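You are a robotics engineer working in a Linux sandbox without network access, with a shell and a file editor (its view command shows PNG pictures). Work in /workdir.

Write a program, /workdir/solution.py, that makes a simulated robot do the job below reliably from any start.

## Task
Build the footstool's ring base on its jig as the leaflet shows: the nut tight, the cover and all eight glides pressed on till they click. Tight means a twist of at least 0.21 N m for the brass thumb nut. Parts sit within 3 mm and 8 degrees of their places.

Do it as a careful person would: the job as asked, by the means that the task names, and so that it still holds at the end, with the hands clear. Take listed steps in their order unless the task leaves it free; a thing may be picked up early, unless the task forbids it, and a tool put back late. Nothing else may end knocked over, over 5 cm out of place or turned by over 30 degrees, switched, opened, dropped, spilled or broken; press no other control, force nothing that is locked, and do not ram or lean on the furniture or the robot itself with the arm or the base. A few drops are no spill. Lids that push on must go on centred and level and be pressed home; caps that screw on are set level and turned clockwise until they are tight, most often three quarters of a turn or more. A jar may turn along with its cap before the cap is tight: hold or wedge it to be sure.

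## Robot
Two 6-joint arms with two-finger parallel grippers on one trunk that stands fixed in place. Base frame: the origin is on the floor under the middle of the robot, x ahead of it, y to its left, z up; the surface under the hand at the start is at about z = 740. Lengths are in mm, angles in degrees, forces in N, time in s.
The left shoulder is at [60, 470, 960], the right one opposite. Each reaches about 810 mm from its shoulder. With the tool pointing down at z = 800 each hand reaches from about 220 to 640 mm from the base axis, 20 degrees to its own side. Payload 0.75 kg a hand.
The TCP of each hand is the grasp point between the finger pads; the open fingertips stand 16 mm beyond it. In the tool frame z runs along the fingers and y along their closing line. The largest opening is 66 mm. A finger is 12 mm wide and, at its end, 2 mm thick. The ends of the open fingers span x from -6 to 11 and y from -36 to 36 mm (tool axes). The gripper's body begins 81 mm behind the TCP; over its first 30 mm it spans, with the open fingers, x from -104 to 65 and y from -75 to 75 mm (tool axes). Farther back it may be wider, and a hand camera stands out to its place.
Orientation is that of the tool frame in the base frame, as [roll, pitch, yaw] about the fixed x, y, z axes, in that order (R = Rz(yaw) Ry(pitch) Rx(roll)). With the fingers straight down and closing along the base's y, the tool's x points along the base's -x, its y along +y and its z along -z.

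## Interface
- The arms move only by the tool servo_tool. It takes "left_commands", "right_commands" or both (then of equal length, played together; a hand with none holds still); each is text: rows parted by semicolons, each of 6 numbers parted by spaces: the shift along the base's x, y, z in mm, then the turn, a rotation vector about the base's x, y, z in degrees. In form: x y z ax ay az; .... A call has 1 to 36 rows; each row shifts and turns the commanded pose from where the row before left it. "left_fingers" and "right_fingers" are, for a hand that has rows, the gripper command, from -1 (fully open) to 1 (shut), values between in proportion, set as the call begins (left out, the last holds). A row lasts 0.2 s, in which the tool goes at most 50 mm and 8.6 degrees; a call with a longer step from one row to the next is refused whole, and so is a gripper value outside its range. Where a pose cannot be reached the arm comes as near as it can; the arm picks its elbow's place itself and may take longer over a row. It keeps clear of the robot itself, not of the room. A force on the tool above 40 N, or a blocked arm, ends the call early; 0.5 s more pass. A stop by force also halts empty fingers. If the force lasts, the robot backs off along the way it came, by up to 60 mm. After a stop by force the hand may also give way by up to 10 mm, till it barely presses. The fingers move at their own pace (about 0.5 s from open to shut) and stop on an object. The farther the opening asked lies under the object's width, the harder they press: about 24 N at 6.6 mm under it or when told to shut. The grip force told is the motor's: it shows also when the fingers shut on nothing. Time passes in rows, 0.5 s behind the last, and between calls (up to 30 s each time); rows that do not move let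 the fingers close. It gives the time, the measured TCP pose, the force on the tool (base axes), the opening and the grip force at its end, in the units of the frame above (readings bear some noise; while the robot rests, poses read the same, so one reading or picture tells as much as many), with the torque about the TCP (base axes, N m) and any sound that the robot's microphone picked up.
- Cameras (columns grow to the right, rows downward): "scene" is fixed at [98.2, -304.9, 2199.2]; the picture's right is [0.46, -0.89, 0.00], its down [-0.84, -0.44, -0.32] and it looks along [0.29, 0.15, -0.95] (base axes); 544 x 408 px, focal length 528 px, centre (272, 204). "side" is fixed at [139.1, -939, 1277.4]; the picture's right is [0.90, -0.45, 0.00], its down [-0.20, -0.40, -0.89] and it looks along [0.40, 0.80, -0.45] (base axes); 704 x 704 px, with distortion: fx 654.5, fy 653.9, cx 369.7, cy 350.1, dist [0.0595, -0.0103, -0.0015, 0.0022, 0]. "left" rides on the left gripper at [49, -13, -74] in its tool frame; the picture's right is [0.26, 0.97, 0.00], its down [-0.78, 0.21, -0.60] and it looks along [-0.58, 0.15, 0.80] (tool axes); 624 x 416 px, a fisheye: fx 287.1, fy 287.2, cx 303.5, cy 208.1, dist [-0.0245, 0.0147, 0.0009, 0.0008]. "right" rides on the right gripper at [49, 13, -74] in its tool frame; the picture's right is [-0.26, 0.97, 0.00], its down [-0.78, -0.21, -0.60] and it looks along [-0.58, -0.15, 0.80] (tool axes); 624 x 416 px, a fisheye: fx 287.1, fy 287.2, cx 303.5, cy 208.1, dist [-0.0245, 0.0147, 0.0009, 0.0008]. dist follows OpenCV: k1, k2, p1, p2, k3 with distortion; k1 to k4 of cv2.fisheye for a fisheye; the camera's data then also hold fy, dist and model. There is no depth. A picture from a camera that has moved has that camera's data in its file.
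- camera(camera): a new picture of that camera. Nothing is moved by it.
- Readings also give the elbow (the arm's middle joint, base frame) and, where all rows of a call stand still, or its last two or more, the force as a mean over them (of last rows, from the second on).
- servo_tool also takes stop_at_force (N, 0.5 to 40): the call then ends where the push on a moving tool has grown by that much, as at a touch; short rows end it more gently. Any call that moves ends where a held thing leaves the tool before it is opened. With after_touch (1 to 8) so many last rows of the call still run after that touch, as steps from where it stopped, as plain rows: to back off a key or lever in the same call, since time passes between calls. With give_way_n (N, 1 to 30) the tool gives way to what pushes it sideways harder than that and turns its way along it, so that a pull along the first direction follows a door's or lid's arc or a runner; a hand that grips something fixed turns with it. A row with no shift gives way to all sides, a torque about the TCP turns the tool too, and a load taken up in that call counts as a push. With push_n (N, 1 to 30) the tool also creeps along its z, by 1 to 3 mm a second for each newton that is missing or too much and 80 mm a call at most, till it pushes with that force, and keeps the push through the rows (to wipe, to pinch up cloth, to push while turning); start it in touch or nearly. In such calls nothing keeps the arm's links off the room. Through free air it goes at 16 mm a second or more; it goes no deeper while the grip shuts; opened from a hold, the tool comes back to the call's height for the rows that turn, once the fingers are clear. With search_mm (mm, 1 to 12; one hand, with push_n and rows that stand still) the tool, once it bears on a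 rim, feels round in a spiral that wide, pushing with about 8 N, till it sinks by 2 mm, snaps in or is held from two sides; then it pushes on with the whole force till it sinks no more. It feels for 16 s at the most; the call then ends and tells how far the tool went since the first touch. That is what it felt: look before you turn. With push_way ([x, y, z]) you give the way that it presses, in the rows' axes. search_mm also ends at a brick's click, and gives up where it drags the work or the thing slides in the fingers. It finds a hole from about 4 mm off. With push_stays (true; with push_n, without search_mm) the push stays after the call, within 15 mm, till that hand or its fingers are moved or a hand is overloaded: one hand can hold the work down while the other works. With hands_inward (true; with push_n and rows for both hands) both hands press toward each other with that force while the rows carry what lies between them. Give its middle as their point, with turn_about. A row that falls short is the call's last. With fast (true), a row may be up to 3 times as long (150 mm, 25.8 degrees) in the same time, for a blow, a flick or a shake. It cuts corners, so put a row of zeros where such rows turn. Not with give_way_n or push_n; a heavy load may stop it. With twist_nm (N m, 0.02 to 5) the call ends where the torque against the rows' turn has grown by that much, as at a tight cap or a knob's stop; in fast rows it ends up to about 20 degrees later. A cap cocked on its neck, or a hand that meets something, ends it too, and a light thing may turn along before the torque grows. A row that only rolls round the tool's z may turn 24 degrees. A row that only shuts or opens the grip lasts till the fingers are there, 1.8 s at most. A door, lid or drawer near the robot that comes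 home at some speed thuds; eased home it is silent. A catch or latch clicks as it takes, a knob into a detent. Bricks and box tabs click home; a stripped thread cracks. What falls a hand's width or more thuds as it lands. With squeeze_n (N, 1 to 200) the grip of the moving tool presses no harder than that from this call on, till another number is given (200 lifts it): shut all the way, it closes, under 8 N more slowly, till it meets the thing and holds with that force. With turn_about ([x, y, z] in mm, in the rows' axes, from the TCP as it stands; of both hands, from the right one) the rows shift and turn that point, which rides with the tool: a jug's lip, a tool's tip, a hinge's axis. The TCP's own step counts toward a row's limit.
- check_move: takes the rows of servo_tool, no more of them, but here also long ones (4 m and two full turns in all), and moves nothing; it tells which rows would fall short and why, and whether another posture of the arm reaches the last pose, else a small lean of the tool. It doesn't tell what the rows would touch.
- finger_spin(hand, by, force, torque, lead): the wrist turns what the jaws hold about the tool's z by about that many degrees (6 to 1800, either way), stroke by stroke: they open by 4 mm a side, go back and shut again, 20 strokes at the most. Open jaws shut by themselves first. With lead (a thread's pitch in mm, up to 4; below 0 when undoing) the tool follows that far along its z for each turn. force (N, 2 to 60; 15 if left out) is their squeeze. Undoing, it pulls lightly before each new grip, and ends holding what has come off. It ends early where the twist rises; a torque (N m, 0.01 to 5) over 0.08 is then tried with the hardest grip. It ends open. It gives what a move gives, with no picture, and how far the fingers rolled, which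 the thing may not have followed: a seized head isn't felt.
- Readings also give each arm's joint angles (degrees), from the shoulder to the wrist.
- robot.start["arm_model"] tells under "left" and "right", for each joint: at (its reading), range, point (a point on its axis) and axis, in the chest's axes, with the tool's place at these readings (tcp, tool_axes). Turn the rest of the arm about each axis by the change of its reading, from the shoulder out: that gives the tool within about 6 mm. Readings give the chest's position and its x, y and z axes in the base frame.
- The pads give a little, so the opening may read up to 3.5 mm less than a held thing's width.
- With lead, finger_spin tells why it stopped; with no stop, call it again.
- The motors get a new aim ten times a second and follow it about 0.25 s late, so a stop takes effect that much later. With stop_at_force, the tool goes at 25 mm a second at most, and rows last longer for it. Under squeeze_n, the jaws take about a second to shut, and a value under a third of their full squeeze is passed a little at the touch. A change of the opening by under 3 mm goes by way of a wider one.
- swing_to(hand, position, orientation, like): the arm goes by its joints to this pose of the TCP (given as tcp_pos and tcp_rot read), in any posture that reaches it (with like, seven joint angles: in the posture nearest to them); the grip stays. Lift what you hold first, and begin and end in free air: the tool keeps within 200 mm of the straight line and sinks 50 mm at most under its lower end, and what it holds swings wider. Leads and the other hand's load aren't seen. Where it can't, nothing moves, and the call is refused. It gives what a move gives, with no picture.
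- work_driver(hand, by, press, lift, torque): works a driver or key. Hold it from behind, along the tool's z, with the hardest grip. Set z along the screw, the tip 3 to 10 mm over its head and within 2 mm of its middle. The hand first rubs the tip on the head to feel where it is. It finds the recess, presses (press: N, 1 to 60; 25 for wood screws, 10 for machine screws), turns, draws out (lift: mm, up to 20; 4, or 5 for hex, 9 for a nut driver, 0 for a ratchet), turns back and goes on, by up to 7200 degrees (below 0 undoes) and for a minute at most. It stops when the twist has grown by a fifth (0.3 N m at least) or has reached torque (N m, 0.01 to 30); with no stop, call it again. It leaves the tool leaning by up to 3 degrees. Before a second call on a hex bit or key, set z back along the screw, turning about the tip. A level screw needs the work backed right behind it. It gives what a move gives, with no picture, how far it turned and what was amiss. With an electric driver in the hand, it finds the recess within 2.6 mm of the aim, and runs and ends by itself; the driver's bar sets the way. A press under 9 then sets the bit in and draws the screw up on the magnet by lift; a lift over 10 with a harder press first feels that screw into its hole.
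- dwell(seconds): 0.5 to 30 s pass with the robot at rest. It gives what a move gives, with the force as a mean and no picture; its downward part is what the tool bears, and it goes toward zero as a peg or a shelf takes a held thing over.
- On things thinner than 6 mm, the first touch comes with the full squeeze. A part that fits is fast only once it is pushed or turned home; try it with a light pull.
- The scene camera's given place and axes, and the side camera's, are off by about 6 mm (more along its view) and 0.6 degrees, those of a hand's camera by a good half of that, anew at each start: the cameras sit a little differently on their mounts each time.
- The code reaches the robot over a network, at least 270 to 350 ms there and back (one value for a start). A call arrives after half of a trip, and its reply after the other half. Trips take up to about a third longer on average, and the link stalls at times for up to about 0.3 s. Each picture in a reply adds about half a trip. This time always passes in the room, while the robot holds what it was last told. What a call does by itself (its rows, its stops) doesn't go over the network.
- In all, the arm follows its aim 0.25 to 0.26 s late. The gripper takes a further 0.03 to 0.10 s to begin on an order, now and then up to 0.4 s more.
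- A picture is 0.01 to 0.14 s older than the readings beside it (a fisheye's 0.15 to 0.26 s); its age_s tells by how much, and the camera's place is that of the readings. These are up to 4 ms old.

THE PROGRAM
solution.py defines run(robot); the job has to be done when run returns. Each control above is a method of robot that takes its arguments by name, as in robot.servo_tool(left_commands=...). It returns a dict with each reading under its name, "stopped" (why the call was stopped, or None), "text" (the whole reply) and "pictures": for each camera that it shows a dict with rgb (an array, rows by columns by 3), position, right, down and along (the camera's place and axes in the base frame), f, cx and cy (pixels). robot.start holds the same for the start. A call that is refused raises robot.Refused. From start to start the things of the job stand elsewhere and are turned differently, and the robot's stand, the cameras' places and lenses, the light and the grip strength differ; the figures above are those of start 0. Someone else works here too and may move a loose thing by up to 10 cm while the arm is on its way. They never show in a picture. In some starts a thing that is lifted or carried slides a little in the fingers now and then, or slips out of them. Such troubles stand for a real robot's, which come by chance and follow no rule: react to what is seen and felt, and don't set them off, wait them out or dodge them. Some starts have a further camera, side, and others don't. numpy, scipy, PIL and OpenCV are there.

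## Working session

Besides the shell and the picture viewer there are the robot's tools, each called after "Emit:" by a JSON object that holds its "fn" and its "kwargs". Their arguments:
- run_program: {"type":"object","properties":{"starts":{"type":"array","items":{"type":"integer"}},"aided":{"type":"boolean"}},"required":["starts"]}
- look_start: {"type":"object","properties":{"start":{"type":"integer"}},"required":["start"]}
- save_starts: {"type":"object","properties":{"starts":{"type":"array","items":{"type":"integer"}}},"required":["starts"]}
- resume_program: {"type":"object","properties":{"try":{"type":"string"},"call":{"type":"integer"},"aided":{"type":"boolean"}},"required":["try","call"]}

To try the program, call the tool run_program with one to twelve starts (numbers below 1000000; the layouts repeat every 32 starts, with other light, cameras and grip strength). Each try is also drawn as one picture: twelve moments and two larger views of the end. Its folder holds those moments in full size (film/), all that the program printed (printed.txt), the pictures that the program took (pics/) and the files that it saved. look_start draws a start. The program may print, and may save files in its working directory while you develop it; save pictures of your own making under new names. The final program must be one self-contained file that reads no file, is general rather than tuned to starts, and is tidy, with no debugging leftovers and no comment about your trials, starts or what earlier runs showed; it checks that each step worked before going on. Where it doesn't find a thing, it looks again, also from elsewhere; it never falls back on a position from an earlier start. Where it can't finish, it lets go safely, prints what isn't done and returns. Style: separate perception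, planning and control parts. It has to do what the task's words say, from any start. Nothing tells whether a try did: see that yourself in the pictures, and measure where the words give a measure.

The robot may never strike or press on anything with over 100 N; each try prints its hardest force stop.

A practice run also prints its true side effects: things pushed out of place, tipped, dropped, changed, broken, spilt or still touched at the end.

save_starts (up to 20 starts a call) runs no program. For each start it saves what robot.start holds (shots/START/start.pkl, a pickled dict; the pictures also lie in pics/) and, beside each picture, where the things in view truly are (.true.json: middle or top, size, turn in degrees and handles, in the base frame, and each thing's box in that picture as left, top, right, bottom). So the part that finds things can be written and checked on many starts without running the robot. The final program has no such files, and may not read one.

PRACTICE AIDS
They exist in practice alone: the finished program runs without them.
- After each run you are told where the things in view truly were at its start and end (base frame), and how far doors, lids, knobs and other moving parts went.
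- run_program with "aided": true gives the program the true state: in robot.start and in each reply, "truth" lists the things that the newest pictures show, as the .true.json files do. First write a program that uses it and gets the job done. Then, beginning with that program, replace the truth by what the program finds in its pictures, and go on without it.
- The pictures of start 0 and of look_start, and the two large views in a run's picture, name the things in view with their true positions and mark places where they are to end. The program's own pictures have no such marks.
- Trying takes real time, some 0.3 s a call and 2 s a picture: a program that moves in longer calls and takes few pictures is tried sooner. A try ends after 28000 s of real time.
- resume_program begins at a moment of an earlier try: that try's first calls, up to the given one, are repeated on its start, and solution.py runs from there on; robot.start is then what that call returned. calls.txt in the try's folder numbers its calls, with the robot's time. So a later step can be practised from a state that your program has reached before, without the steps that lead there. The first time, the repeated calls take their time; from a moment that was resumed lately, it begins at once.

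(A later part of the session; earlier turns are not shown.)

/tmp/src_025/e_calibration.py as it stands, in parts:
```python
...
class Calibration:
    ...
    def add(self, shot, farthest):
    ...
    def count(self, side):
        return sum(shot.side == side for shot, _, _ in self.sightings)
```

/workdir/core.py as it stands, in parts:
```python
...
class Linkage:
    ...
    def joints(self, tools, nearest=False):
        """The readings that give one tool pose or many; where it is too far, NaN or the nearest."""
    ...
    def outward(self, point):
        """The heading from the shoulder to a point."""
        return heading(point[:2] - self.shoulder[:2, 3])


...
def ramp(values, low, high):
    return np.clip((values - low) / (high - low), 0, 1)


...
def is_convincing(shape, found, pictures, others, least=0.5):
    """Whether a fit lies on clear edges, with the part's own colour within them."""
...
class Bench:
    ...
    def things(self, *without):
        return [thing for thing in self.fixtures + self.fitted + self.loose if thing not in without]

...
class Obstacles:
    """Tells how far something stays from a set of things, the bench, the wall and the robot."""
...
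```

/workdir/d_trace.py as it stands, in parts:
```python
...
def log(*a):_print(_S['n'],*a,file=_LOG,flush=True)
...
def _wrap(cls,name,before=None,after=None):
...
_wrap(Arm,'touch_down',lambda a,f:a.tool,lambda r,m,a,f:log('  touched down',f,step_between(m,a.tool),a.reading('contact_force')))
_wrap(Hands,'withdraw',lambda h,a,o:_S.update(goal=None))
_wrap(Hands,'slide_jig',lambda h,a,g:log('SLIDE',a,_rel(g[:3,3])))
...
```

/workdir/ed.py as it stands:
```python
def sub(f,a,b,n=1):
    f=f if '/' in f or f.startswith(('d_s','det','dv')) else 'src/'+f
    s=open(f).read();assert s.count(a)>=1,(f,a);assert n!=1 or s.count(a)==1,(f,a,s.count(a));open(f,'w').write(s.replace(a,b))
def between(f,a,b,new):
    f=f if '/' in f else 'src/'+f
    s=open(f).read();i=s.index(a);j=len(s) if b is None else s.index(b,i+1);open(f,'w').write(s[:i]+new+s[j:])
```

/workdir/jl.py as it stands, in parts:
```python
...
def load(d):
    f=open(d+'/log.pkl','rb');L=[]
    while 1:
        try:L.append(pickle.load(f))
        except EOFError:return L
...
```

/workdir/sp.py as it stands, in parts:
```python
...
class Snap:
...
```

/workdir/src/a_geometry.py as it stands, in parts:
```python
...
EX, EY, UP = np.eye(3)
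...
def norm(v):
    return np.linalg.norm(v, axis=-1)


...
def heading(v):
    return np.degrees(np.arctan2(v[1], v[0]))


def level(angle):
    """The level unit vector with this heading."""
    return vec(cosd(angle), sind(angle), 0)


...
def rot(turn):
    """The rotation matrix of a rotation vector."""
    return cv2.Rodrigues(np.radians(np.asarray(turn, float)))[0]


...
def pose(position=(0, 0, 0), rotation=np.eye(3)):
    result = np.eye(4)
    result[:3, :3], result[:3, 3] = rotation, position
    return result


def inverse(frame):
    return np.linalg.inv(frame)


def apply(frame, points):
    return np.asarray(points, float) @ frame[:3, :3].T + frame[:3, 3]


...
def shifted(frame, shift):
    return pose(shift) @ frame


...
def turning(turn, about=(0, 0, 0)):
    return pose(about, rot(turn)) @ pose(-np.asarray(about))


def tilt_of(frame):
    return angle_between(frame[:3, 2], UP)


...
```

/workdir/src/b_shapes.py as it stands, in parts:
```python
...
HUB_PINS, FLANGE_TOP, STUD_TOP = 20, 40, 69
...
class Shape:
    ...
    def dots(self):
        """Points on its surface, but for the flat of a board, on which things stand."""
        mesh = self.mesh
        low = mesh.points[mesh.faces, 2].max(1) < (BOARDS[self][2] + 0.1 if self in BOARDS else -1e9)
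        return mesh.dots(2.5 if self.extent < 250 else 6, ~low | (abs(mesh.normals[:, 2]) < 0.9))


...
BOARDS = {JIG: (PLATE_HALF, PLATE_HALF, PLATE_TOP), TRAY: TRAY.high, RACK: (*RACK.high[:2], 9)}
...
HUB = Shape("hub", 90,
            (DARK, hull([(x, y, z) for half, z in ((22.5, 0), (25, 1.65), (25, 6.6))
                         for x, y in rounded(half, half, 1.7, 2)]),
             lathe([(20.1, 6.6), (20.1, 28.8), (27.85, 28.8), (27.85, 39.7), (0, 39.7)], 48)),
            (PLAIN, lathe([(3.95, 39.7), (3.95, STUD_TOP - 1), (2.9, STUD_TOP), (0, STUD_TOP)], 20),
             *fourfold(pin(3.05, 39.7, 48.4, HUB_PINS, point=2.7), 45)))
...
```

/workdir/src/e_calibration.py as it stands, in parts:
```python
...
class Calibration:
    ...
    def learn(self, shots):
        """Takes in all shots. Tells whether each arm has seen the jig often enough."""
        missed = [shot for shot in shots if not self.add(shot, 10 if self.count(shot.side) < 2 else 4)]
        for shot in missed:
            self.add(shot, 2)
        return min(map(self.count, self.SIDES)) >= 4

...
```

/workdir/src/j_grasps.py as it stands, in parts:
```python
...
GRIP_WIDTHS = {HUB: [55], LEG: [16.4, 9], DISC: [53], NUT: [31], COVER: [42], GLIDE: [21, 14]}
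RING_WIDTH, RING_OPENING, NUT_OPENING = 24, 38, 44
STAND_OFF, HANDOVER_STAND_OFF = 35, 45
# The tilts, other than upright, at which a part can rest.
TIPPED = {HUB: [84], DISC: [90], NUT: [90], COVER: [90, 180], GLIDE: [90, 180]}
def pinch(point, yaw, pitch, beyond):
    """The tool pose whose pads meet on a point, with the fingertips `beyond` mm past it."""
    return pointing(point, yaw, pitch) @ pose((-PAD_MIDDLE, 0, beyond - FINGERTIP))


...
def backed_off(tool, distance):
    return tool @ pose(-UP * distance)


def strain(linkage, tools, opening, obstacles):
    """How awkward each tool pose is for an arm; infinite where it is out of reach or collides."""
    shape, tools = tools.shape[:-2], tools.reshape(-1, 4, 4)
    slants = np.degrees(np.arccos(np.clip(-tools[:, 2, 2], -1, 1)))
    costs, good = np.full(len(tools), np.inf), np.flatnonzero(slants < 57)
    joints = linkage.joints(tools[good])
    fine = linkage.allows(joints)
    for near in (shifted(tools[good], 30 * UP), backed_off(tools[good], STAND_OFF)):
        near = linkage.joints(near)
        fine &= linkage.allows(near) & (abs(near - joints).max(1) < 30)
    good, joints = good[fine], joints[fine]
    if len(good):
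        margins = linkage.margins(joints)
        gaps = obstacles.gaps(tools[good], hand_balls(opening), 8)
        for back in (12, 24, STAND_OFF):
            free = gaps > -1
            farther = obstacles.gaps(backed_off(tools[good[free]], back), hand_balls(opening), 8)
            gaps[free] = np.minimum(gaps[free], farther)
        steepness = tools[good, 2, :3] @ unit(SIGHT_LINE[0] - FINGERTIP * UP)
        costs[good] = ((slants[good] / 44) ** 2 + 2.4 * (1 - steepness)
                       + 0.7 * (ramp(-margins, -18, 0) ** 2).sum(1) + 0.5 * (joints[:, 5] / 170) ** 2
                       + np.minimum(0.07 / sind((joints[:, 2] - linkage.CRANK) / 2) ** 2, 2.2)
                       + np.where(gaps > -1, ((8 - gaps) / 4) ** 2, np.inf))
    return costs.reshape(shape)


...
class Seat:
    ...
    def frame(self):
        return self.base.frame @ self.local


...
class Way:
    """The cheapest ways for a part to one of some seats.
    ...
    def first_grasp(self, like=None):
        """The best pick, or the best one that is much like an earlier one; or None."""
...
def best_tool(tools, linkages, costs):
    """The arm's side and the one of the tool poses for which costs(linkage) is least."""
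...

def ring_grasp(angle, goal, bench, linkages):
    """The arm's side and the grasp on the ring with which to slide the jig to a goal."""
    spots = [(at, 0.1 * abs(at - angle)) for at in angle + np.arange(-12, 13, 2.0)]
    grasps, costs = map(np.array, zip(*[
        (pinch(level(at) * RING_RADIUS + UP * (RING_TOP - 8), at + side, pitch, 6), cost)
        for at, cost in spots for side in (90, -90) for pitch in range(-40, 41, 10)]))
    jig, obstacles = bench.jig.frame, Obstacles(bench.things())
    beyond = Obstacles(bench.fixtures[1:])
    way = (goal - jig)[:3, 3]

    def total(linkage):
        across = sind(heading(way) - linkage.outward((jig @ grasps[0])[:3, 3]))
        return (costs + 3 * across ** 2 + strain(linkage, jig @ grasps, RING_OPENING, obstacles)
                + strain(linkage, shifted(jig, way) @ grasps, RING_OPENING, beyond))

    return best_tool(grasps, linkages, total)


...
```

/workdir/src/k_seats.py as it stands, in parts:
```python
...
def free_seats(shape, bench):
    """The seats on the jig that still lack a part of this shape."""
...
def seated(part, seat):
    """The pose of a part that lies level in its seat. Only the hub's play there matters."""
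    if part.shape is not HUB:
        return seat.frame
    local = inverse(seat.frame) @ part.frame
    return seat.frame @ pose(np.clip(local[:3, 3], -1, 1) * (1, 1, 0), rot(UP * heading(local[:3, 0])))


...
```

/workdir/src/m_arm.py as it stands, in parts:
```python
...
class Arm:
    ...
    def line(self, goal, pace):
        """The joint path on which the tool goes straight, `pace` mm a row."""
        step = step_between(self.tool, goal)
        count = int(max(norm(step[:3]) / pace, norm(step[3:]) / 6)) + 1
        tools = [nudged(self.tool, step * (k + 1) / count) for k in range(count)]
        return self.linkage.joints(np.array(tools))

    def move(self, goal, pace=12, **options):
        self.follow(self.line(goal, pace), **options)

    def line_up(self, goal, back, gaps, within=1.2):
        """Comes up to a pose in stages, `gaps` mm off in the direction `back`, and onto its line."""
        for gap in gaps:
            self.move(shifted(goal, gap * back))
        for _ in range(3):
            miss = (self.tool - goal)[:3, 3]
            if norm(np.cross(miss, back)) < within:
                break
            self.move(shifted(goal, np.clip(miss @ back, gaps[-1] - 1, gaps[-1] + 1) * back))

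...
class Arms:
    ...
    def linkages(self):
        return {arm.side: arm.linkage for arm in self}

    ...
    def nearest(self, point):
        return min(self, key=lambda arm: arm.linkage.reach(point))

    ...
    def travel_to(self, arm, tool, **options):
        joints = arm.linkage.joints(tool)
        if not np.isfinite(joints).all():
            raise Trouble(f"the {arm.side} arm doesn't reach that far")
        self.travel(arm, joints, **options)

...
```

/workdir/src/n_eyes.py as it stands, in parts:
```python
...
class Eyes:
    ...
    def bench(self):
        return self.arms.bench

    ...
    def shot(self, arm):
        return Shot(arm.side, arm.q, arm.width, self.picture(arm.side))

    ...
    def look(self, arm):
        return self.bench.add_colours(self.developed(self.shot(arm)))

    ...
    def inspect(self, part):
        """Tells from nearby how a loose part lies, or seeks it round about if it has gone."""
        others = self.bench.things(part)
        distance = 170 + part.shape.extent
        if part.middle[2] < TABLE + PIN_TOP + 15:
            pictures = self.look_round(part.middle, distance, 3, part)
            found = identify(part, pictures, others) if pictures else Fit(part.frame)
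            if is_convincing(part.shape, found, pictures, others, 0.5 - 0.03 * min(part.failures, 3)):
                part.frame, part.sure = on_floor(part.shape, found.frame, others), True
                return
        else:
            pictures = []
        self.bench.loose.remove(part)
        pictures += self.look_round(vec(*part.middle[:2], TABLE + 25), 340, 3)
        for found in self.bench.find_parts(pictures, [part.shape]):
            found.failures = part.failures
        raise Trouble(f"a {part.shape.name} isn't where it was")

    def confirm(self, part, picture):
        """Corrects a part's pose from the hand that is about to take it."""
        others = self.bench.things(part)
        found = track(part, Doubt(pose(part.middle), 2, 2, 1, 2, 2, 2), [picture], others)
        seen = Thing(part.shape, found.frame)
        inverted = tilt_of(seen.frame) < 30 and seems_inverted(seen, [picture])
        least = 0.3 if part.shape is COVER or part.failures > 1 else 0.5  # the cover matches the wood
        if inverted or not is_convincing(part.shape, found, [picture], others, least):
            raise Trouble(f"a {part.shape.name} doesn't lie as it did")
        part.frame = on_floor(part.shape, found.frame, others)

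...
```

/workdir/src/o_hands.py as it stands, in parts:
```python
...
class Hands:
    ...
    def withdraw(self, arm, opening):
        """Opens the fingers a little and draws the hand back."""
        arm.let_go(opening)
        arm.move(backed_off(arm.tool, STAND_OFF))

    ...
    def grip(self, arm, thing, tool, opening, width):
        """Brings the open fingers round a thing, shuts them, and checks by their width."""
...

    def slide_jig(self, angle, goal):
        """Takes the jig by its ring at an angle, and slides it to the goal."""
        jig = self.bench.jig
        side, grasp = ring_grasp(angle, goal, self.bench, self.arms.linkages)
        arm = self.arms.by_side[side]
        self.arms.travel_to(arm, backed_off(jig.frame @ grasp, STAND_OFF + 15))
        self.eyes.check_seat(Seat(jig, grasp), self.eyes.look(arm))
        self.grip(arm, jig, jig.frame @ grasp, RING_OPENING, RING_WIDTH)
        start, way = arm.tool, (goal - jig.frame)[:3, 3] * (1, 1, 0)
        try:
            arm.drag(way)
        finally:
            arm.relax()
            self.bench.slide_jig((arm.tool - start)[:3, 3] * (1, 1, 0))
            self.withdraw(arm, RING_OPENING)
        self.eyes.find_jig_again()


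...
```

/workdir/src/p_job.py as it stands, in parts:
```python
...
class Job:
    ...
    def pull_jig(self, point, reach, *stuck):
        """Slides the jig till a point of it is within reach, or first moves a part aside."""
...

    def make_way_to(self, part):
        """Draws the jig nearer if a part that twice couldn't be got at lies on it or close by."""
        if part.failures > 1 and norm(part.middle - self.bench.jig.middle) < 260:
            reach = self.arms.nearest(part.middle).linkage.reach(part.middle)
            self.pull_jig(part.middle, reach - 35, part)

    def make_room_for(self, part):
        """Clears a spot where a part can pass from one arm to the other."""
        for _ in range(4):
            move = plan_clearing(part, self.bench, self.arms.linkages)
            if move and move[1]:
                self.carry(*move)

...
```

```bash
cd /workdir && python3 - <<'E'
from ed import *
sub('j_grasps.py','np.flatnonzero(slants < 57)','np.flatnonzero(slants < most_slant)')
sub('j_grasps.py','def strain(linkage, tools, opening, obstacles):','def strain(linkage, tools, opening, obstacles, most_slant=57):')
sub('j_grasps.py','''                       + 0.7 * (ramp(-margins, -18, 0) ** 2).sum(1) + 0.5 * (joints[:, 5] / 170) ** 2
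''','''                       + 0.7 * (ramp(-margins, -18, 0) ** 2).sum(1) + (joints[:, 5] / 240) ** 2
''')
sub('j_grasps.py','RING_WIDTH, RING_OPENING, NUT_OPENING = 24, 38, 44\n','RING_WIDTH, RING_OPENING, NUT_OPENING = 24, 38, 44\nPIN_WIDTH, PIN_OPENING = 6.2, 19\n')
sub('j_grasps.py','def ring_grasp(','''def towing_grasp(hub, linkages, obstacles):
    """The arm's side and a grasp on the stud or a pin, for a hub whose flange is out of reach."""
    pins = [level(angle) * HUB_PINS + UP * (FLANGE_TOP + 6) for angle in range(45, 360, 90)]
    tools = np.array([pinch(point, linkage.outward(point), pitch, 3.5)
                      for point in apply(hub.frame, pins + [UP * (STUD_TOP - 7)])
                      for linkage in linkages.values() for pitch in range(40, 64)])
    side, tool = best_tool(
        tools, linkages, lambda linkage: strain(linkage, tools, PIN_OPENING, obstacles, 64))
    return side, inverse(hub.frame) @ tool


def ring_grasp(''')
sub('o_hands.py','    def slide_jig(self','''    def tow(self, hub):
        """Takes the hub by its stud or a pin, and draws it nearer over the bench."""
        side, grasp = towing_grasp(hub, self.arms.linkages, Obstacles(self.bench.things()))
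        arm = self.arms.by_side[side]
        self.arms.travel_to(arm, backed_off(hub.frame @ grasp, STAND_OFF))
        self.eyes.confirm(hub, self.eyes.look(arm))
        self.grip(arm, hub, hub.frame @ grasp, PIN_OPENING, PIN_WIDTH)
        start, way = arm.tool, -45 * level(arm.linkage.outward(hub.middle))
        try:
            for shift in (4 * UP, way + 4 * UP, way):
                arm.move(shifted(start, shift), 4, free=False)
        finally:
            hub.frame = shifted(hub.frame, (arm.tool - start)[:3, 3] * (1, 1, 0))
            self.withdraw(arm, PIN_OPENING)

    def slide_jig(self''')
between('p_job.py','    def make_way_to(','    def make_room_for','''    def make_way_to(self, part):
        """Draws a part nearer that can't be got at: the hub by itself, any other with the jig."""
        reach = self.arms.nearest(part.middle).linkage.reach(part.middle)
        if part.failures > 1 and norm(part.middle - self.bench.jig.middle) < 260:
            self.pull_jig(part.middle, reach - 35, part)
        elif part.shape is HUB and tilt_of(part.frame) < 20:
            self.hands.tow(part)

''')
sub('/workdir/d_trace.py',"_wrap(Hands,'withdraw'","_wrap(Hands,'tow',lambda h,p:log('TOW'))\n_wrap(Hands,'withdraw'")
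sub('b_shapes.py','''        low = mesh.points[mesh.faces, 2].max(1) < (BOARDS[self][2] + 0.1 if self in BOARDS else -1e9)
''','''        flat = BOARDS[self][2] + 0.1 if self in BOARDS else -np.inf
        low = mesh.points[mesh.faces, 2].max(1) < flat
''')
sub('e_calibration.py','''        missed = [shot for shot in shots if not self.add(shot, 10 if self.count(shot.side) < 2 else 4)]
''','''        missed = [shot for shot in shots
                  if not self.add(shot, 10 if self.count(shot.side) < 2 else 4)]
''')
sub('k_seats.py','''    return seat.frame @ pose(np.clip(local[:3, 3], -1, 1) * (1, 1, 0), rot(UP * heading(local[:3, 0])))
''','''    shift = np.clip(local[:3, 3], -1, 1) * (1, 1, 0)
    return seat.frame @ pose(shift, rot(UP * heading(local[:3, 0])))
''')
sub('m_arm.py','"""Comes up to a pose in stages, `gaps` mm off in the direction `back`, and onto its line."""','"""Nears a pose in stages, `gaps` mm off in the direction `back`, and gets onto its line."""')
sub('n_eyes.py','''            if is_convincing(part.shape, found, pictures, others, 0.5 - 0.03 * min(part.failures, 3)):
''','''            least = 0.5 - 0.03 * min(part.failures, 3)
            if is_convincing(part.shape, found, pictures, others, least):
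''')
sub('n_eyes.py','  # the cover matches the wood','  # the cover is wood-toned')
E
python3 build.py d_trace.py; awk 'length>100{print FILENAME": "FNR": "length}' src/*.py; ls runs/032_start75/step*; cat > t.py <<'E'
from plan import *
s=Snap(32,75,123);B=s.B;K=s.links;hub=[x for x in B.loose if x.shape is HUB][0];k=K['right'];F=hub.frame;print(k.reach(hub.middle))
for d in (-20,-10,0,5,10,15,20,25):
  o=[]
  for yaw in (0,22,45):
    hub.frame=shifted(F,d*level(k.outward(hub.middle)))@turning(UP*yaw)
    try:side,g=towing_grasp(hub,K,Obstacles(B.things()));o.append(f'{apply(g,(3,0,13.3)).round()} {k.joints(hub.frame@g).round()}')
    except Trouble:o.append('no')
  print(round(k.reach(hub.middle)),Way(hub,free_seats(HUB,B),B,K).first_grasp() is not None,*o)
print([(j['range']) for j in pickle.load(open(glob.glob('shots/*/start.pkl')[0],'rb'))['arm_model']['right']['joints']])
E
python3 - < t.py | sed 's/  */ /g'
```

```text
runs/032_start75/step01_0040.pkl
runs/032_start75/step02_0090.pkl
runs/032_start75/step20_0165.pkl
756.9218345372269
737 True [-0. -0. 62.] [12. 64. 44. 1. 24. 0.] [ 0. 0. 62.] [12. 64. 44. 1. 24. 0.] [-0. 0. 62.] [12. 64. 44. 1. 24. 0.]
747 True [-0. -0. 62.] [12. 66. 42. 1. 21. 0.] [-0. 0. 62.] [12. 66. 42. 1. 21. 0.] [-0. -0. 62.] [12. 66. 42. 1. 21. 0.]
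757 False [-0. -0. 62.] [12. 68. 39. 1. 18. 0.] [-0. -0. 62.] [12. 68. 39. 1. 18. 0.] [-0. -0. 62.] [12. 68. 39. 1. 18. 0.]
762 False [ 0. -0. 62.] [12. 69. 37. 1. 18. 0.] [-0. -0. 62.] [12. 69. 37. 1. 18. 0.] [-0. 0. 62.] [12. 69. 37. 1. 18. 0.]
767 False [-14. 14. 46.] [12. 68. 40. 1. 19. 0.] [14. 14. 46.] [13. 69. 39. 1. 21. 0.] [14. 14. 46.] [13. 68. 39. 1. 22. 0.]
772 False no no [14. 14. 46.] [13. 69. 39. 1. 20. 0.]
777 False no no no
782 False no no noTraceback (most recent call last):
  File "<stdin>", line 10, in <module>
KeyError: 'joints'
```

```bash
cd /workdir; ls; cat cfg.txt; wc -l src/*; cat build.py
```

```text
__pycache__
ba.py
build.py
cal.py
cfg.txt
core.py
d_exp.py
d_survey.py
d_trace.py
det.py
devlib.py
drops.py
dv.py
ed.py
fa.py
fc.py
fc2.py
fing.py
ins.py
jl.py
jv.py
log.pkl
mont.py
mt.py
o1
o1.txt
o2
o2.txt
ortho.py
pics
plan.py
pr.sh
runs
sf.py
shots
sim.py
solution.py
sp.py
src
start0
t.py
t2.py
tr.py
trace.txt
tt.sh
v
vis.py
x1.py
xlib.py
{'tries':6}
   229 src/a_geometry.py
   189 src/b_shapes.py
    83 src/c_linkage.py
   239 src/d_picture.py
   131 src/e_calibration.py
   290 src/f_parts.py
    79 src/g_bench.py
   154 src/h_clearance.py
    46 src/i_views.py
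   431 src/j_grasps.py
   118 src/k_seats.py
   269 src/m_arm.py
   222 src/n_eyes.py
   283 src/o_hands.py
   214 src/p_job.py
  2977 total
import glob,sys
def text(): return ''.join(open(f).read().rstrip('\n')+'\n\n\n' for f in sorted(glob.glob('/workdir/src/[a-z]_*.py'))).rstrip('\n')+'\n'
if __name__=='__main__':
    open('/workdir/core.py','w').write(text())
    if len(sys.argv)>1: open('/workdir/solution.py','w').write(text()+('' if sys.argv[1]=='final' else '\n\n'+open(sys.argv[1]).read()))
```

```bash
cd /workdir; cat src/p_job.py
```

```text
# ======================================================================================
# The job
# ======================================================================================

class Job:
    """Goes through the leaflet's steps, checking each and trying again where it failed."""

    TRIES = 9

    def __init__(self, robot):
        self.robot, self.arms = robot, Arms(robot)
        self.eyes = Eyes(robot, self.arms)
        self.bench = self.hands = self.nut_runner = None
        self.searches, self.stock = 0, sum(PARTS.values())

    def steps(self):
        def fitting(shape, text):
            return [(text, functools.partial(self.fit, shape))] * PARTS[shape]

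        return [("finding the jig and the parts", self.begin),
                ("bringing the jig within reach", self.draw_jig_near),
                *fitting(HUB, "the hub into its nest"),
                *fitting(LEG, "a leg onto its pins"),
                ("a check of the legs", functools.partial(self.look_over, LEG)),
                *fitting(DISC, "the clamp disc onto the stud"),
                ("the nut onto the stud and tight", self.fasten_nut),
                *fitting(COVER, "the cover pressed on"),
                *fitting(GLIDE, "a glide pressed on"),
                ("a check of the cover and the glides", functools.partial(self.look_over, *CAPS))]

    def persist(self, step):
        """Repeats a step until it tells that it is done."""
        trouble = Trouble("it took too many moves")
        for _ in range(self.TRIES):
            try:
                if any(step() for _ in range(6)):
                    return
            except (Trouble, self.robot.Refused) as latest:
                trouble = latest
        raise Trouble(trouble)

    def begin(self):
        self.eyes.get_bearings()
        self.bench, self.hands = self.arms.bench, Hands(self.arms, self.eyes)
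        return True

    def draw_jig_near(self):
        middle = self.bench.jig.middle
        if self.arms.nearest(middle).linkage.reach(middle) < LEANING_REACH:
            return True
        self.pull_jig(middle, UPRIGHT_REACH)
        return False

    def pull_jig(self, point, reach, *stuck):
        """Slides the jig till a point of it is within reach, or first moves a part aside."""
        pull = plan_pull(self.bench, self.arms.linkages, point, reach)
        if pull is None:
            raise Trouble("the jig can't come near enough")
        waiting = [arm.load for arm in self.arms if arm.load]
        waiting += [part for part in pull.in_the_way if part not in stuck and part.failures < 3]
        if waiting:
            places = places_aside(waiting[0], self.bench, self.arms.linkages, Thing(JIG, pull.goal))
            self.carry(waiting[0], places)
        else:
            self.hands.slide_jig(pull.angle, pull.goal)

    def make_way_to(self, part):
        """Draws a part nearer that can't be got at: the hub by itself, any other with the jig."""
        reach = self.arms.nearest(part.middle).linkage.reach(part.middle)
        if part.failures > 1 and norm(part.middle - self.bench.jig.middle) < 260:
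            self.pull_jig(part.middle, reach - 35, part)
        elif part.shape is HUB and tilt_of(part.frame) < 20:
            self.hands.tow(part)

    def make_room_for(self, part):
        """Clears a spot where a part can pass from one arm to the other."""
        for _ in range(4):
            move = plan_clearing(part, self.bench, self.arms.linkages)
            if move and move[1]:
                self.carry(*move)

    def return_jig(self):
        bench = self.bench
        if bench is None or norm((bench.jig.frame - bench.home)[:2, 3]) < 25:
            return True
        way = apply(inverse(bench.jig.frame), bench.home[:3, 3])
        self.hands.slide_jig(heading(-way), bench.home)
        return False

    def carry(self, part, seats):
        try:
            return self.hands.carry(part, seats)
        except Trouble:
            part.failures += 1
            raise

    def next_part(self, shape):
        """The part in a hand, else the loose part of this shape that is easiest to take."""
        for arm in self.arms:
            if arm.load and (arm.load.shape is not shape or arm.load.failures % 3 == 2):
                self.hands.lay_down(arm)
            elif arm.load:
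                return arm.load
        bench = self.bench
        if (len(bench.loose + bench.fitted) < self.stock
                or all(part.failures % 5 == 4 for part in bench.loose if part.shape is shape)):
            self.searches += 1
            self.eyes.search_bench(self.searches)
            self.stock = len(bench.loose + bench.fitted)
        parts = [part for part in bench.loose if part.shape is shape]
        if not parts:
            raise Trouble(f"no loose {shape.name} was found")
        return min(parts, key=lambda part: awkwardness(part, bench))

    def fit(self, shape):
        part, seats = self.next_part(shape), free_seats(shape, self.bench)
        seat = None if self.arms.holder(part) else seat_at(part, seats)
        if not (seat and (part.clicked or self.eyes.review(part, seat))):
            try:
                arm, seat = self.carry(part, seats)
            except OutOfReach:
                self.make_way_to(part)
                raise
            except NoRoom:
                self.make_room_for(part)
                raise
            if seat not in seats:
                part.rests += 1
                part.failures += part.rests > 2
                return False
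            arm.let_go(WIDEST)
            if not self.eyes.glance(arm, part, seat) and not part.clicked:
                part.failures += 1
                raise Trouble(f"the {shape.name} doesn't sit right")
        if shape in CAPS and not part.clicked:
            self.hands.press_home(part)
            if not part.clicked:
                self.carry(part, seats)
                raise Trouble(f"the {shape.name} didn't click")
        part.frame = seated(part, seat)
        self.bench.mark_fitted(part)
        return True

    def look_over(self, *shapes):
        """Checks the fitted parts of these shapes, and fits anew what has come out."""
        for shape in shapes:
            if self.bench.missing(shape):
                self.fit(shape)
                return False
        parts = [part for part in self.bench.fitted if part.shape in shapes]
        gone = self.eyes.displaced(parts)
        gone = [part for part in parts if part in gone or (part.shape in CAPS and not part.clicked)]
        for part in gone:
            part.clicked = False
            self.bench.mark_loose(part)
        if gone:
            raise Trouble(f"a {gone[0].shape.name} isn't in its seat")
        return True

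    def fasten_nut(self):
        if self.bench.missing(NUT):
            if self.fit(NUT):
                self.nut_runner = NutRunner(self.hands)
            return False
        runner, nut = self.nut_runner, self.bench.fitted_part(NUT)
        try:
            twist = runner.run()
        except Trouble:
            if runner.turned < 360 and self.eyes.displaced([nut]):
                self.bench.mark_loose(nut)
            raise
        seat = Seat(runner.hub, pose(UP * NUT_SEAT))
        down = self.eyes.glance(runner.arm, nut, seat) or self.eyes.review(nut, seat)
        nut.frame = seat.frame
        if not down:
            raise Trouble("the nut didn't run down")
        if twist < runner.TIGHT:
            raise Trouble(f"the nut took only {twist:.2f} N m")
        return True

    def empty_hands(self):
        for arm in self.arms:
            if arm.load:
                self.hands.lay_down(arm)
        return True

    def clear_hands(self):
        self.arms.park(*self.arms)
        return True

    def finish(self):
        """Leaves the bench in order, however far the job has got."""
        for text, step in (("the held part laid down", self.empty_hands),
                           ("the jig back in its place", self.return_jig),
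                           ("the hands clear", self.clear_hands)):
            try:
                self.persist(step)
            except Trouble as trouble:
                print(f"Not done: {text}, as {trouble}.")


def run(robot):
    job = Job(robot)
    steps = job.steps()
    try:
        while steps:
            job.persist(steps[0][1])
            del steps[0]
    except Trouble as trouble:
        print(f"Stopped, as {trouble}. Not done: {'; '.join(text for text, _ in steps)}.")
    else:
        print("The ring base is built.")
    finally:
        job.finish()
```

```bash
cd /workdir; python3 build.py d_trace.py; cat src/o_hands.py; grep -n "def towing_grasp" -A45 src/j_grasps.py
```

```text
# ======================================================================================
# Control: handling the parts
# ======================================================================================

class Hands:
    """Picks parts up, passes them on, sets them down and presses them home."""

    def __init__(self, arms, eyes):
        self.arms, self.eyes, self.bench = arms, eyes, arms.bench

    def withdraw(self, arm, opening):
        """Opens the fingers a little and draws the hand back."""
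        arm.let_go(opening)
        arm.move(backed_off(arm.tool, STAND_OFF))

    def carry(self, part, seats):
        """Takes a part one step on its way to one of the seats. Returns the arm and the place."""
        if not seats:
            raise Trouble(f"there is no place for the {part.shape.name}")
        arm = self.arms.holder(part)
        if arm and arm.fumbled:
            self.lay_down(arm)
            arm = None
        if arm is None and not part.sure:
            self.eyes.inspect(part)
        way = Way(part, seats, self.bench, self.arms.linkages)
        part.sure = False
        arm = arm or self.pick(part, way)
        for _ in range(7):
            stop = way.next_stop(arm.side, arm.grasp)
            if isinstance(stop, Seat):
                self.put(arm, way, stop)
                return arm, stop
            if stop is None:
                break
            arm = self.hand_over(arm, stop)
        self.lay_down(arm)
        raise Trouble(f"the {part.shape.name} lay badly in the hand")

    def pick(self, part, way):
        pick = way.first_grasp()
        if pick is None:
            raise OutOfReach(f"no hand gets at the {part.shape.name}")
        if not pick.leads_on and tilt_of(part.frame) < 30 and part.failures % 2 == 0:
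            raise NoRoom(f"there is no way to pass the {part.shape.name} on")
        arm = self.arms.by_side[pick.side]
        self.arms.travel_to(arm, backed_off(pick.tool(part), STAND_OFF),
                            opening=pick.opening_to_look(part, way.obstacles))
        picture = self.eyes.look(arm)
        self.eyes.confirm(part, picture)
        if pick.is_tight(part, way.obstacles):
            self.eyes.check_boards(part, picture)
            way.obstacles = Obstacles(self.bench.things(part))
            pick = way.first_grasp(like=pick) or pick
        self.grip(arm, part, pick.tool(part), pick.opening, pick.width)
        arm.hold(part, pick.grasp)
        arm.move(shifted(arm.tool, pick.lift(part, way.obstacles)), 9)
        return arm

    def grip(self, arm, thing, tool, opening, width):
        """Brings the open fingers round a thing, shuts them, and checks by their width."""
        def short():
            return (tool - arm.tool)[:3, 3] @ tool[:3, 2]

        arm.send([arm.aim], opening)
        arm.line_up(tool, -tool[:3, 2], (20, 13), within=1.8 if opening > width + 9 else 1)
        arm.move(backed_off(tool, 6), 5)
        if norm(step_between(arm.tool, backed_off(tool, 6))[:3]) < 5:
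            arm.move(tool, 3, free=False)
            if short() > 2.5:
                arm.push(2.5)
                arm.relax()
        if short() < 3.5:
            arm.shut()
            if abs(arm.width - width) < 3:
                return
        self.withdraw(arm, opening)
        raise Trouble(f"the fingers missed the {thing.shape.name}")

    def put(self, arm, way, seat):
        """Looks at the part and its seat from close by, lowers it in and lets go."""
        part = arm.load
        tool = way.release(arm.side, arm.grasp, seat)[1]
        self.arms.travel_to(arm, way.lookout(arm.side, arm.grasp, tool, seat))
        picture = self.eyes.look(arm)
        if not self.eyes.check_grasp(arm, picture) and seat.depth and part.failures < 3:
            self.lay_down(arm)
            raise Trouble(f"it couldn't be seen how the {part.shape.name} lay in the hand")
        if seat.depth:
            self.eyes.check_seat(seat, picture)
        tool = way.release_from(arm.q, arm.side, arm.grasp, seat)
        if tool is None:
            raise Trouble(f"the {part.shape.name} has turned in the fingers")
        if seat.depth:
            self.insert(arm, tool, seat.depth)
        else:
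            arm.line_up(tool, UP, (10, 5), within=3)
            arm.move(shifted(tool, -0.5 * UP), 3, free=False)
        if part.shape is GLIDE and seat.depth:
            self.press_till_click(arm, part, (4, 7, 10))
        self.withdraw(arm, way.grasps.opening)

    def insert(self, arm, tool, depth):
        """Lowers the held part into its seat, feeling for it if the part stands on top."""
        def height():
            return 0 if arm.load.clicked else arm.tool[2, 3] - tool[2, 3]

        def lower(goal):
            arm.move(shifted(goal, -UP), 3, free=False)
            if height() > 1:
                arm.push(2.5)

        arm.load.clicked = False
        arm.line_up(tool, UP, depth + vec(12, 7, 3))
        lower(tool)
        if height() > min(3, depth / 2):
            rim = height()
            arm.line_up(tool, UP, depth + vec(9, 4))
            arm.move(shifted(tool, UP * (rim - 0.5)), 3, free=False)
            arm.feel_for_hole()
            if height() > 1:
                lower(shifted(arm.tool, -UP * height()))
        if height() > 3:
            arm.move(shifted(arm.tool, UP * max(depth + 8 - height(), 8)), 6)
            raise Trouble(f"the {arm.load.shape.name} didn't go into its seat")

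    @staticmethod
    def press_till_click(arm, part, forces):
        for force in forces:
            if not part.clicked:
                arm.push(force)

    def press_home(self, part):
        """Presses on a cap's top with shut fingertips till it clicks."""
        top = apply(part.frame, UP * part.shape.height)
        side, tool = best_poke(top, self.arms.linkages, Obstacles(self.bench.things(part)))
        arm = self.arms.by_side[side]
        self.arms.travel_to(arm, shifted(tool, 25 * UP), opening=0)
        arm.line_up(tool, UP, (12, 5), within=1.5)
        arm.move(shifted(tool, -UP), 2, free=False)
        self.press_till_click(arm, part, (4, 8, 12, 17))
        arm.relax()
        arm.move(shifted(arm.tool, 28 * UP))

    def hand_over(self, giver, handover):
        """Passes a part on, unless it has turned in the fingers. Returns the arm that has it."""
        part, taker = giver.load, self.arms.other(giver)
        self.arms.travel_to(giver, handover.tool)
        planned = part.frame
        seen = self.eyes.check_grasp(giver, self.eyes.look(giver))
        if norm(step_between(planned @ handover.grasp, part.frame @ handover.grasp)) > 10:
            return giver
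        ready = backed_off(part.frame @ handover.grasp, HANDOVER_STAND_OFF)
        self.arms.travel_to(taker, ready, alone=False)
        if not self.eyes.check_offered(giver, self.eyes.look(taker)) and not seen:
            raise Trouble(f"the {taker.side} hand didn't see the {part.shape.name}")
        opening = grasps_of(part.shape).opening
        self.grip(taker, part, part.frame @ handover.grasp, opening, handover.width)
        taker.hold(part, handover.grasp)
        self.withdraw(giver, opening)
        self.arms.park(giver)
        return taker

    def lay_down(self, arm):
        """Lowers the held part onto a free spot, however it lies in the hand, and lets go."""
        part = arm.load
        tool = drop_off(part, arm.grasp, arm.linkage, self.bench)
        self.arms.travel_to(arm, shifted(tool, 25 * UP))
        arm.touch_down(26 + part.shape.height / 2 * arm.fumbled)
        self.withdraw(arm, grasps_of(part.shape).opening)

    def tow(self, hub):
        """Takes the hub by its stud or a pin, and draws it nearer over the bench."""
        side, grasp = towing_grasp(hub, self.arms.linkages, Obstacles(self.bench.things()))
        arm = self.arms.by_side[side]
        self.arms.travel_to(arm, backed_off(hub.frame @ grasp, STAND_OFF))
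        self.eyes.confirm(hub, self.eyes.look(arm))
        self.grip(arm, hub, hub.frame @ grasp, PIN_OPENING, PIN_WIDTH)
        start, way = arm.tool, -45 * level(arm.linkage.outward(hub.middle))
        try:
            for shift in (4 * UP, way + 4 * UP, way):
                arm.move(shifted(start, shift), 4, free=False)
        finally:
            hub.frame = shifted(hub.frame, (arm.tool - start)[:3, 3] * (1, 1, 0))
            self.withdraw(arm, PIN_OPENING)

    def slide_jig(self, angle, goal):
        """Takes the jig by its ring at an angle, and slides it to the goal."""
        jig = self.bench.jig
        side, grasp = ring_grasp(angle, goal, self.bench, self.arms.linkages)
        arm = self.arms.by_side[side]
        self.arms.travel_to(arm, backed_off(jig.frame @ grasp, STAND_OFF + 15))
        self.eyes.check_seat(Seat(jig, grasp), self.eyes.look(arm))
        self.grip(arm, jig, jig.frame @ grasp, RING_OPENING, RING_WIDTH)
        start, way = arm.tool, (goal - jig.frame)[:3, 3] * (1, 1, 0)
        try:
            arm.drag(way)
        finally:
            arm.relax()
            self.bench.slide_jig((arm.tool - start)[:3, 3] * (1, 1, 0))
            self.withdraw(arm, RING_OPENING)
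        self.eyes.find_jig_again()


class NutRunner:
    """Screws the nut down with an upright hand, stroke by stroke."""

    TIGHT, WANTED = 0.21, 0.27  # N m
    STROKE = 140  # degrees to either side of the wrist's middle
    TRAVEL = 360 * (THREAD_START - NUT_SEAT) / THREAD_PITCH

    def __init__(self, hands):
        self.hands, self.hub = hands, hands.bench.fitted_part(HUB)
        self.arm = hands.arms.nearest(self.hub.middle)
        self.turned, self.idle_twists = 0, []

    def tool(self, spin, turned):
        height = np.interp(turned, (0, self.TRAVEL), (THREAD_START, NUT_SEAT))
        middle = apply(self.hub.frame, UP * (height + NUT.height / 2))
        outward, reach = self.arm.linkage.outward(middle), self.arm.linkage.reach(middle)
        lean = level(outward - 90) * MOST_LEAN * ramp(reach, UPRIGHT_REACH, LEANING_REACH)
        return turning(lean, middle) @ pinch(middle, outward - spin, 0, 3.5) @ pose(0.5 * EX)

    def spin(self):
        return self.arm.q[5] * self.arm.linkage.sign

    def twist(self):
        return abs(self.arm.reading("ft_torque")[2])

    def take_hold(self):
        """Turns the open hand back over the nut, and grips it."""
        arm, goal = self.arm, self.tool(-self.STROKE, self.turned)
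        spins = np.arange(self.spin(), -self.STROKE, -8.2)[1:]
        tools = [shifted(self.tool(spin, self.turned), 7 * UP) for spin in [*spins, -self.STROKE]]
        arm.follow(arm.linkage.joints(np.array(tools)))
        arm.line_up(goal, UP, (3, 0), within=1.4)
        arm.shut()
        if abs(arm.width - GRIP_WIDTHS[NUT][0]) > 3:
            raise Trouble("the fingers missed the nut")

    def stroke(self):
        """Turns clockwise. Tells whether the nut ran freely all the way."""
        arm, start = self.arm, self.spin()
        tools = [self.tool(turn - self.STROKE, self.turned + turn)
                 for turn in np.linspace(0, 2 * self.STROKE - 10, 34)[1:]]
        free = arm.follow(arm.linkage.joints(np.array(tools)), free=False, twist_nm=0.13)
        self.turned += self.spin() - start
        if free:
            self.idle_twists.append(self.twist())
        return free

    def tighten(self):
        """Turns on in small steps. Returns the greatest twist beyond that of free running."""
        arm, start, most = self.arm, self.spin(), 0
        idle = np.median(self.idle_twists or [0.13])
        for _ in range(30):
            if most >= self.WANTED or self.spin() > min(start + 30, 165):
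                break
            arm.send([arm.aim @ turning(UP * (1.5 if most < 0.1 else 0.7))] * 2)
            most = max(most, self.twist() - idle)
        self.turned += self.spin() - start
        return most

    def run(self):
        """Returns the twist at which the nut was left."""
        arm, eyes = self.arm, self.hands.eyes
        start = arm.linkage.joints(self.tool(-self.STROKE, self.turned), nearest=True)
        self.hands.arms.travel(arm, raised(arm.linkage, start, self.tool(0, 0)[2, 3] + 35))
        eyes.check_seat(Seat(self.hub, pose(UP * NUT_SEAT)), eyes.look(arm))
        arm.move(shifted(self.tool(-self.STROKE, self.turned), 8 * UP), opening=NUT_OPENING)
        twists = []
        try:
            for _ in range(12):
                self.take_hold()
                if not self.stroke():
                    twists.append(self.tighten())
                    if twists[-1] >= self.WANTED or len(twists) == 3:
                        break
                arm.let_go(NUT_OPENING)
        finally:
            arm.let_go(NUT_OPENING)
            self.hands.arms.travel(arm, raised(arm.linkage, arm.q, arm.tool[2, 3] + 40))
        return max(twists, default=0)
386:def towing_grasp(hub, linkages, obstacles):
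387-    """The arm's side and a grasp on the stud or a pin, for a hub whose flange is out of reach."""
388-    pins = [level(angle) * HUB_PINS + UP * (FLANGE_TOP + 6) for angle in range(45, 360, 90)]
389-    tools = np.array([pinch(point, linkage.outward(point), pitch, 3.5)
390-                      for point in apply(hub.frame, pins + [UP * (STUD_TOP - 7)])
391-                      for linkage in linkages.values() for pitch in range(40, 64)])
392-    side, tool = best_tool(
393-        tools, linkages, lambda linkage: strain(linkage, tools, PIN_OPENING, obstacles, 64))
394-    return side, inverse(hub.frame) @ tool
395-
396-
397-def ring_grasp(angle, goal, bench, linkages):
398-    """The arm's side and the grasp on the ring with which to slide the jig to a goal."""
399-    spots = [(at, 0.1 * abs(at - angle)) for at in angle + np.arange(-12, 13, 2.0)]
400-    grasps, costs = map(np.array, zip(*[
401-        (pinch(level(at) * RING_RADIUS + UP * (RING_TOP - 8), at + side, pitch, 6), cost)
402-        for at, cost in spots for side in (90, -90) for pitch in range(-40, 41, 10)]))
403-    jig, obstacles = bench.jig.frame, Obstacles(bench.things())
404-    beyond = Obstacles(bench.fixtures[1:])
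405-    way = (goal - jig)[:3, 3]
406-
407-    def total(linkage):
408-        across = sind(heading(way) - linkage.outward((jig @ grasps[0])[:3, 3]))
409-        return (costs + 3 * across ** 2 + strain(linkage, jig @ grasps, RING_OPENING, obstacles)
410-                + strain(linkage, shifted(jig, way) @ grasps, RING_OPENING, beyond))
411-
412-    return best_tool(grasps, linkages, total)
413-
414-
415-def drop_off(part, grasp, linkage, bench):
416-    """A tool pose that brings a held part down onto a free spot, as near upright as it can."""
417-    obstacles, linkages = Obstacles(bench.things(part)), {linkage.side: linkage}
418-    points = apply(inverse(grasp), part.shape.mesh.points)
419-    tools = []
420-    for radius in (part.shape.extent, part.shape.extent / 2):
421-        for spot in free_spots(np.zeros((1, 3)), radius, 0, bench, linkages, obstacles):
422-            for pitch in range(-30, 46, 5):
423-                tool = pointing(spot, linkage.outward(spot), pitch)
424-                offsets = apply(tool, points) - spot
425-                tools.append(shifted(tool, -vec(*offsets[:, :2].mean(0), offsets[:, 2].min() - 1)))
426-    if not tools:
427-        raise Trouble(f"there is no free spot for the {part.shape.name}")
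428-    tools = np.array(tools)
429-    costs = np.arange(len(tools)) / 10 + [tilt_of(tool @ inverse(grasp)) / 5 for tool in tools]
430-    return best_tool(tools, linkages, lambda _: costs + strain(
431-        linkage, shifted(tools, 3 * UP), grasps_of(part.shape).opening, obstacles))[1]
```

Emit:
{"fn": "run_program", "kwargs": {"starts": [75], "aided": true}}

```text
start 75: the program ran to its end; ended at 1417 s after 648 calls; force stops 0; side effects: none; picture: runs/033_start75/film.png
truly, at the start (base frame, mm): stool leg middle [445.0, 417.0, 760.0], turned 82.0 degrees; stool leg middle [509.0, 323.0, 782.0], turned -90.0 degrees; stool leg middle [555.0, 377.0, 758.0], turned 94.0 degrees; stool leg middle [677.0, 348.0, 752.0], turned -124.0 degrees; stool hub middle [754.0, -280.0, 774.0], turned -69.0 degrees; clamp disc middle [647.0, -331.0, 759.0], turned -90.0 degrees; brass thumb nut middle [504.0, -458.0, 746.0], turned -119.0 degrees; hub cover middle [367.0, -345.0, 750.0], turned 61.0 degrees; ring glide middle [558.0, -330.0, 756.0], turned 78.0 degrees; ring glide middle [661.0, -418.0, 747.0], turned -96.0 degrees; ring glide middle [568.0, -290.0, 756.0], turned -84.0 degrees; ring glide middle [490.0, -286.0, 756.0], turned -2.0 degrees; ring glide middle [361.0, 76.0, 747.0], turned 172.0 degrees; ring glide middle [372.0, -242.0, 747.0], turned -41.0 degrees; ring glide middle [426.0, -440.0, 747.0], turned -139.0 degrees; ring glide middle [564.0, -189.0, 756.0], turned 171.0 degrees
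truly, at the end (base frame, mm): stool leg middle [621.0, 92.0, 820.0], turned 49.0 degrees; stool leg middle [502.0, 84.0, 820.0], turned 139.0 degrees; stool leg middle [627.0, -28.0, 820.0], turned -41.0 degrees; stool leg middle [509.0, -34.0, 820.0], turned -131.0 degrees; stool hub middle [565.0, 29.0, 789.0], turned 2.0 degrees; clamp disc middle [565.0, 29.0, 809.0], turned 12.0 degrees; brass thumb nut middle [565.0, 29.0, 819.0], turned -171.0 degrees; hub cover middle [565.0, 29.0, 824.0], turned 40.0 degrees; ring glide middle [456.0, 125.0, 853.0], turned -171.0 degrees; ring glide middle [661.0, 137.0, 853.0], turned -24.0 degrees; ring glide middle [673.0, -68.0, 853.0], turned -60.0 degrees; ring glide middle [420.0, 20.0, 853.0], turned 12.0 degrees; ring glide middle [709.0, 37.0, 853.0], turned 86.0 degrees; ring glide middle [573.0, -116.0, 853.0], turned 172.0 degrees; ring glide middle [468.0, -80.0, 853.0], turned 51.0 degrees; ring glide middle [556.0, 173.0, 853.0], turned 177.0 degrees
DONE 648 calls 112 pics 105 cpu (0.27, 2173) ["43:a glide doesn't lie as it did", "55:a glide isn't where it was", '133:felt']
```

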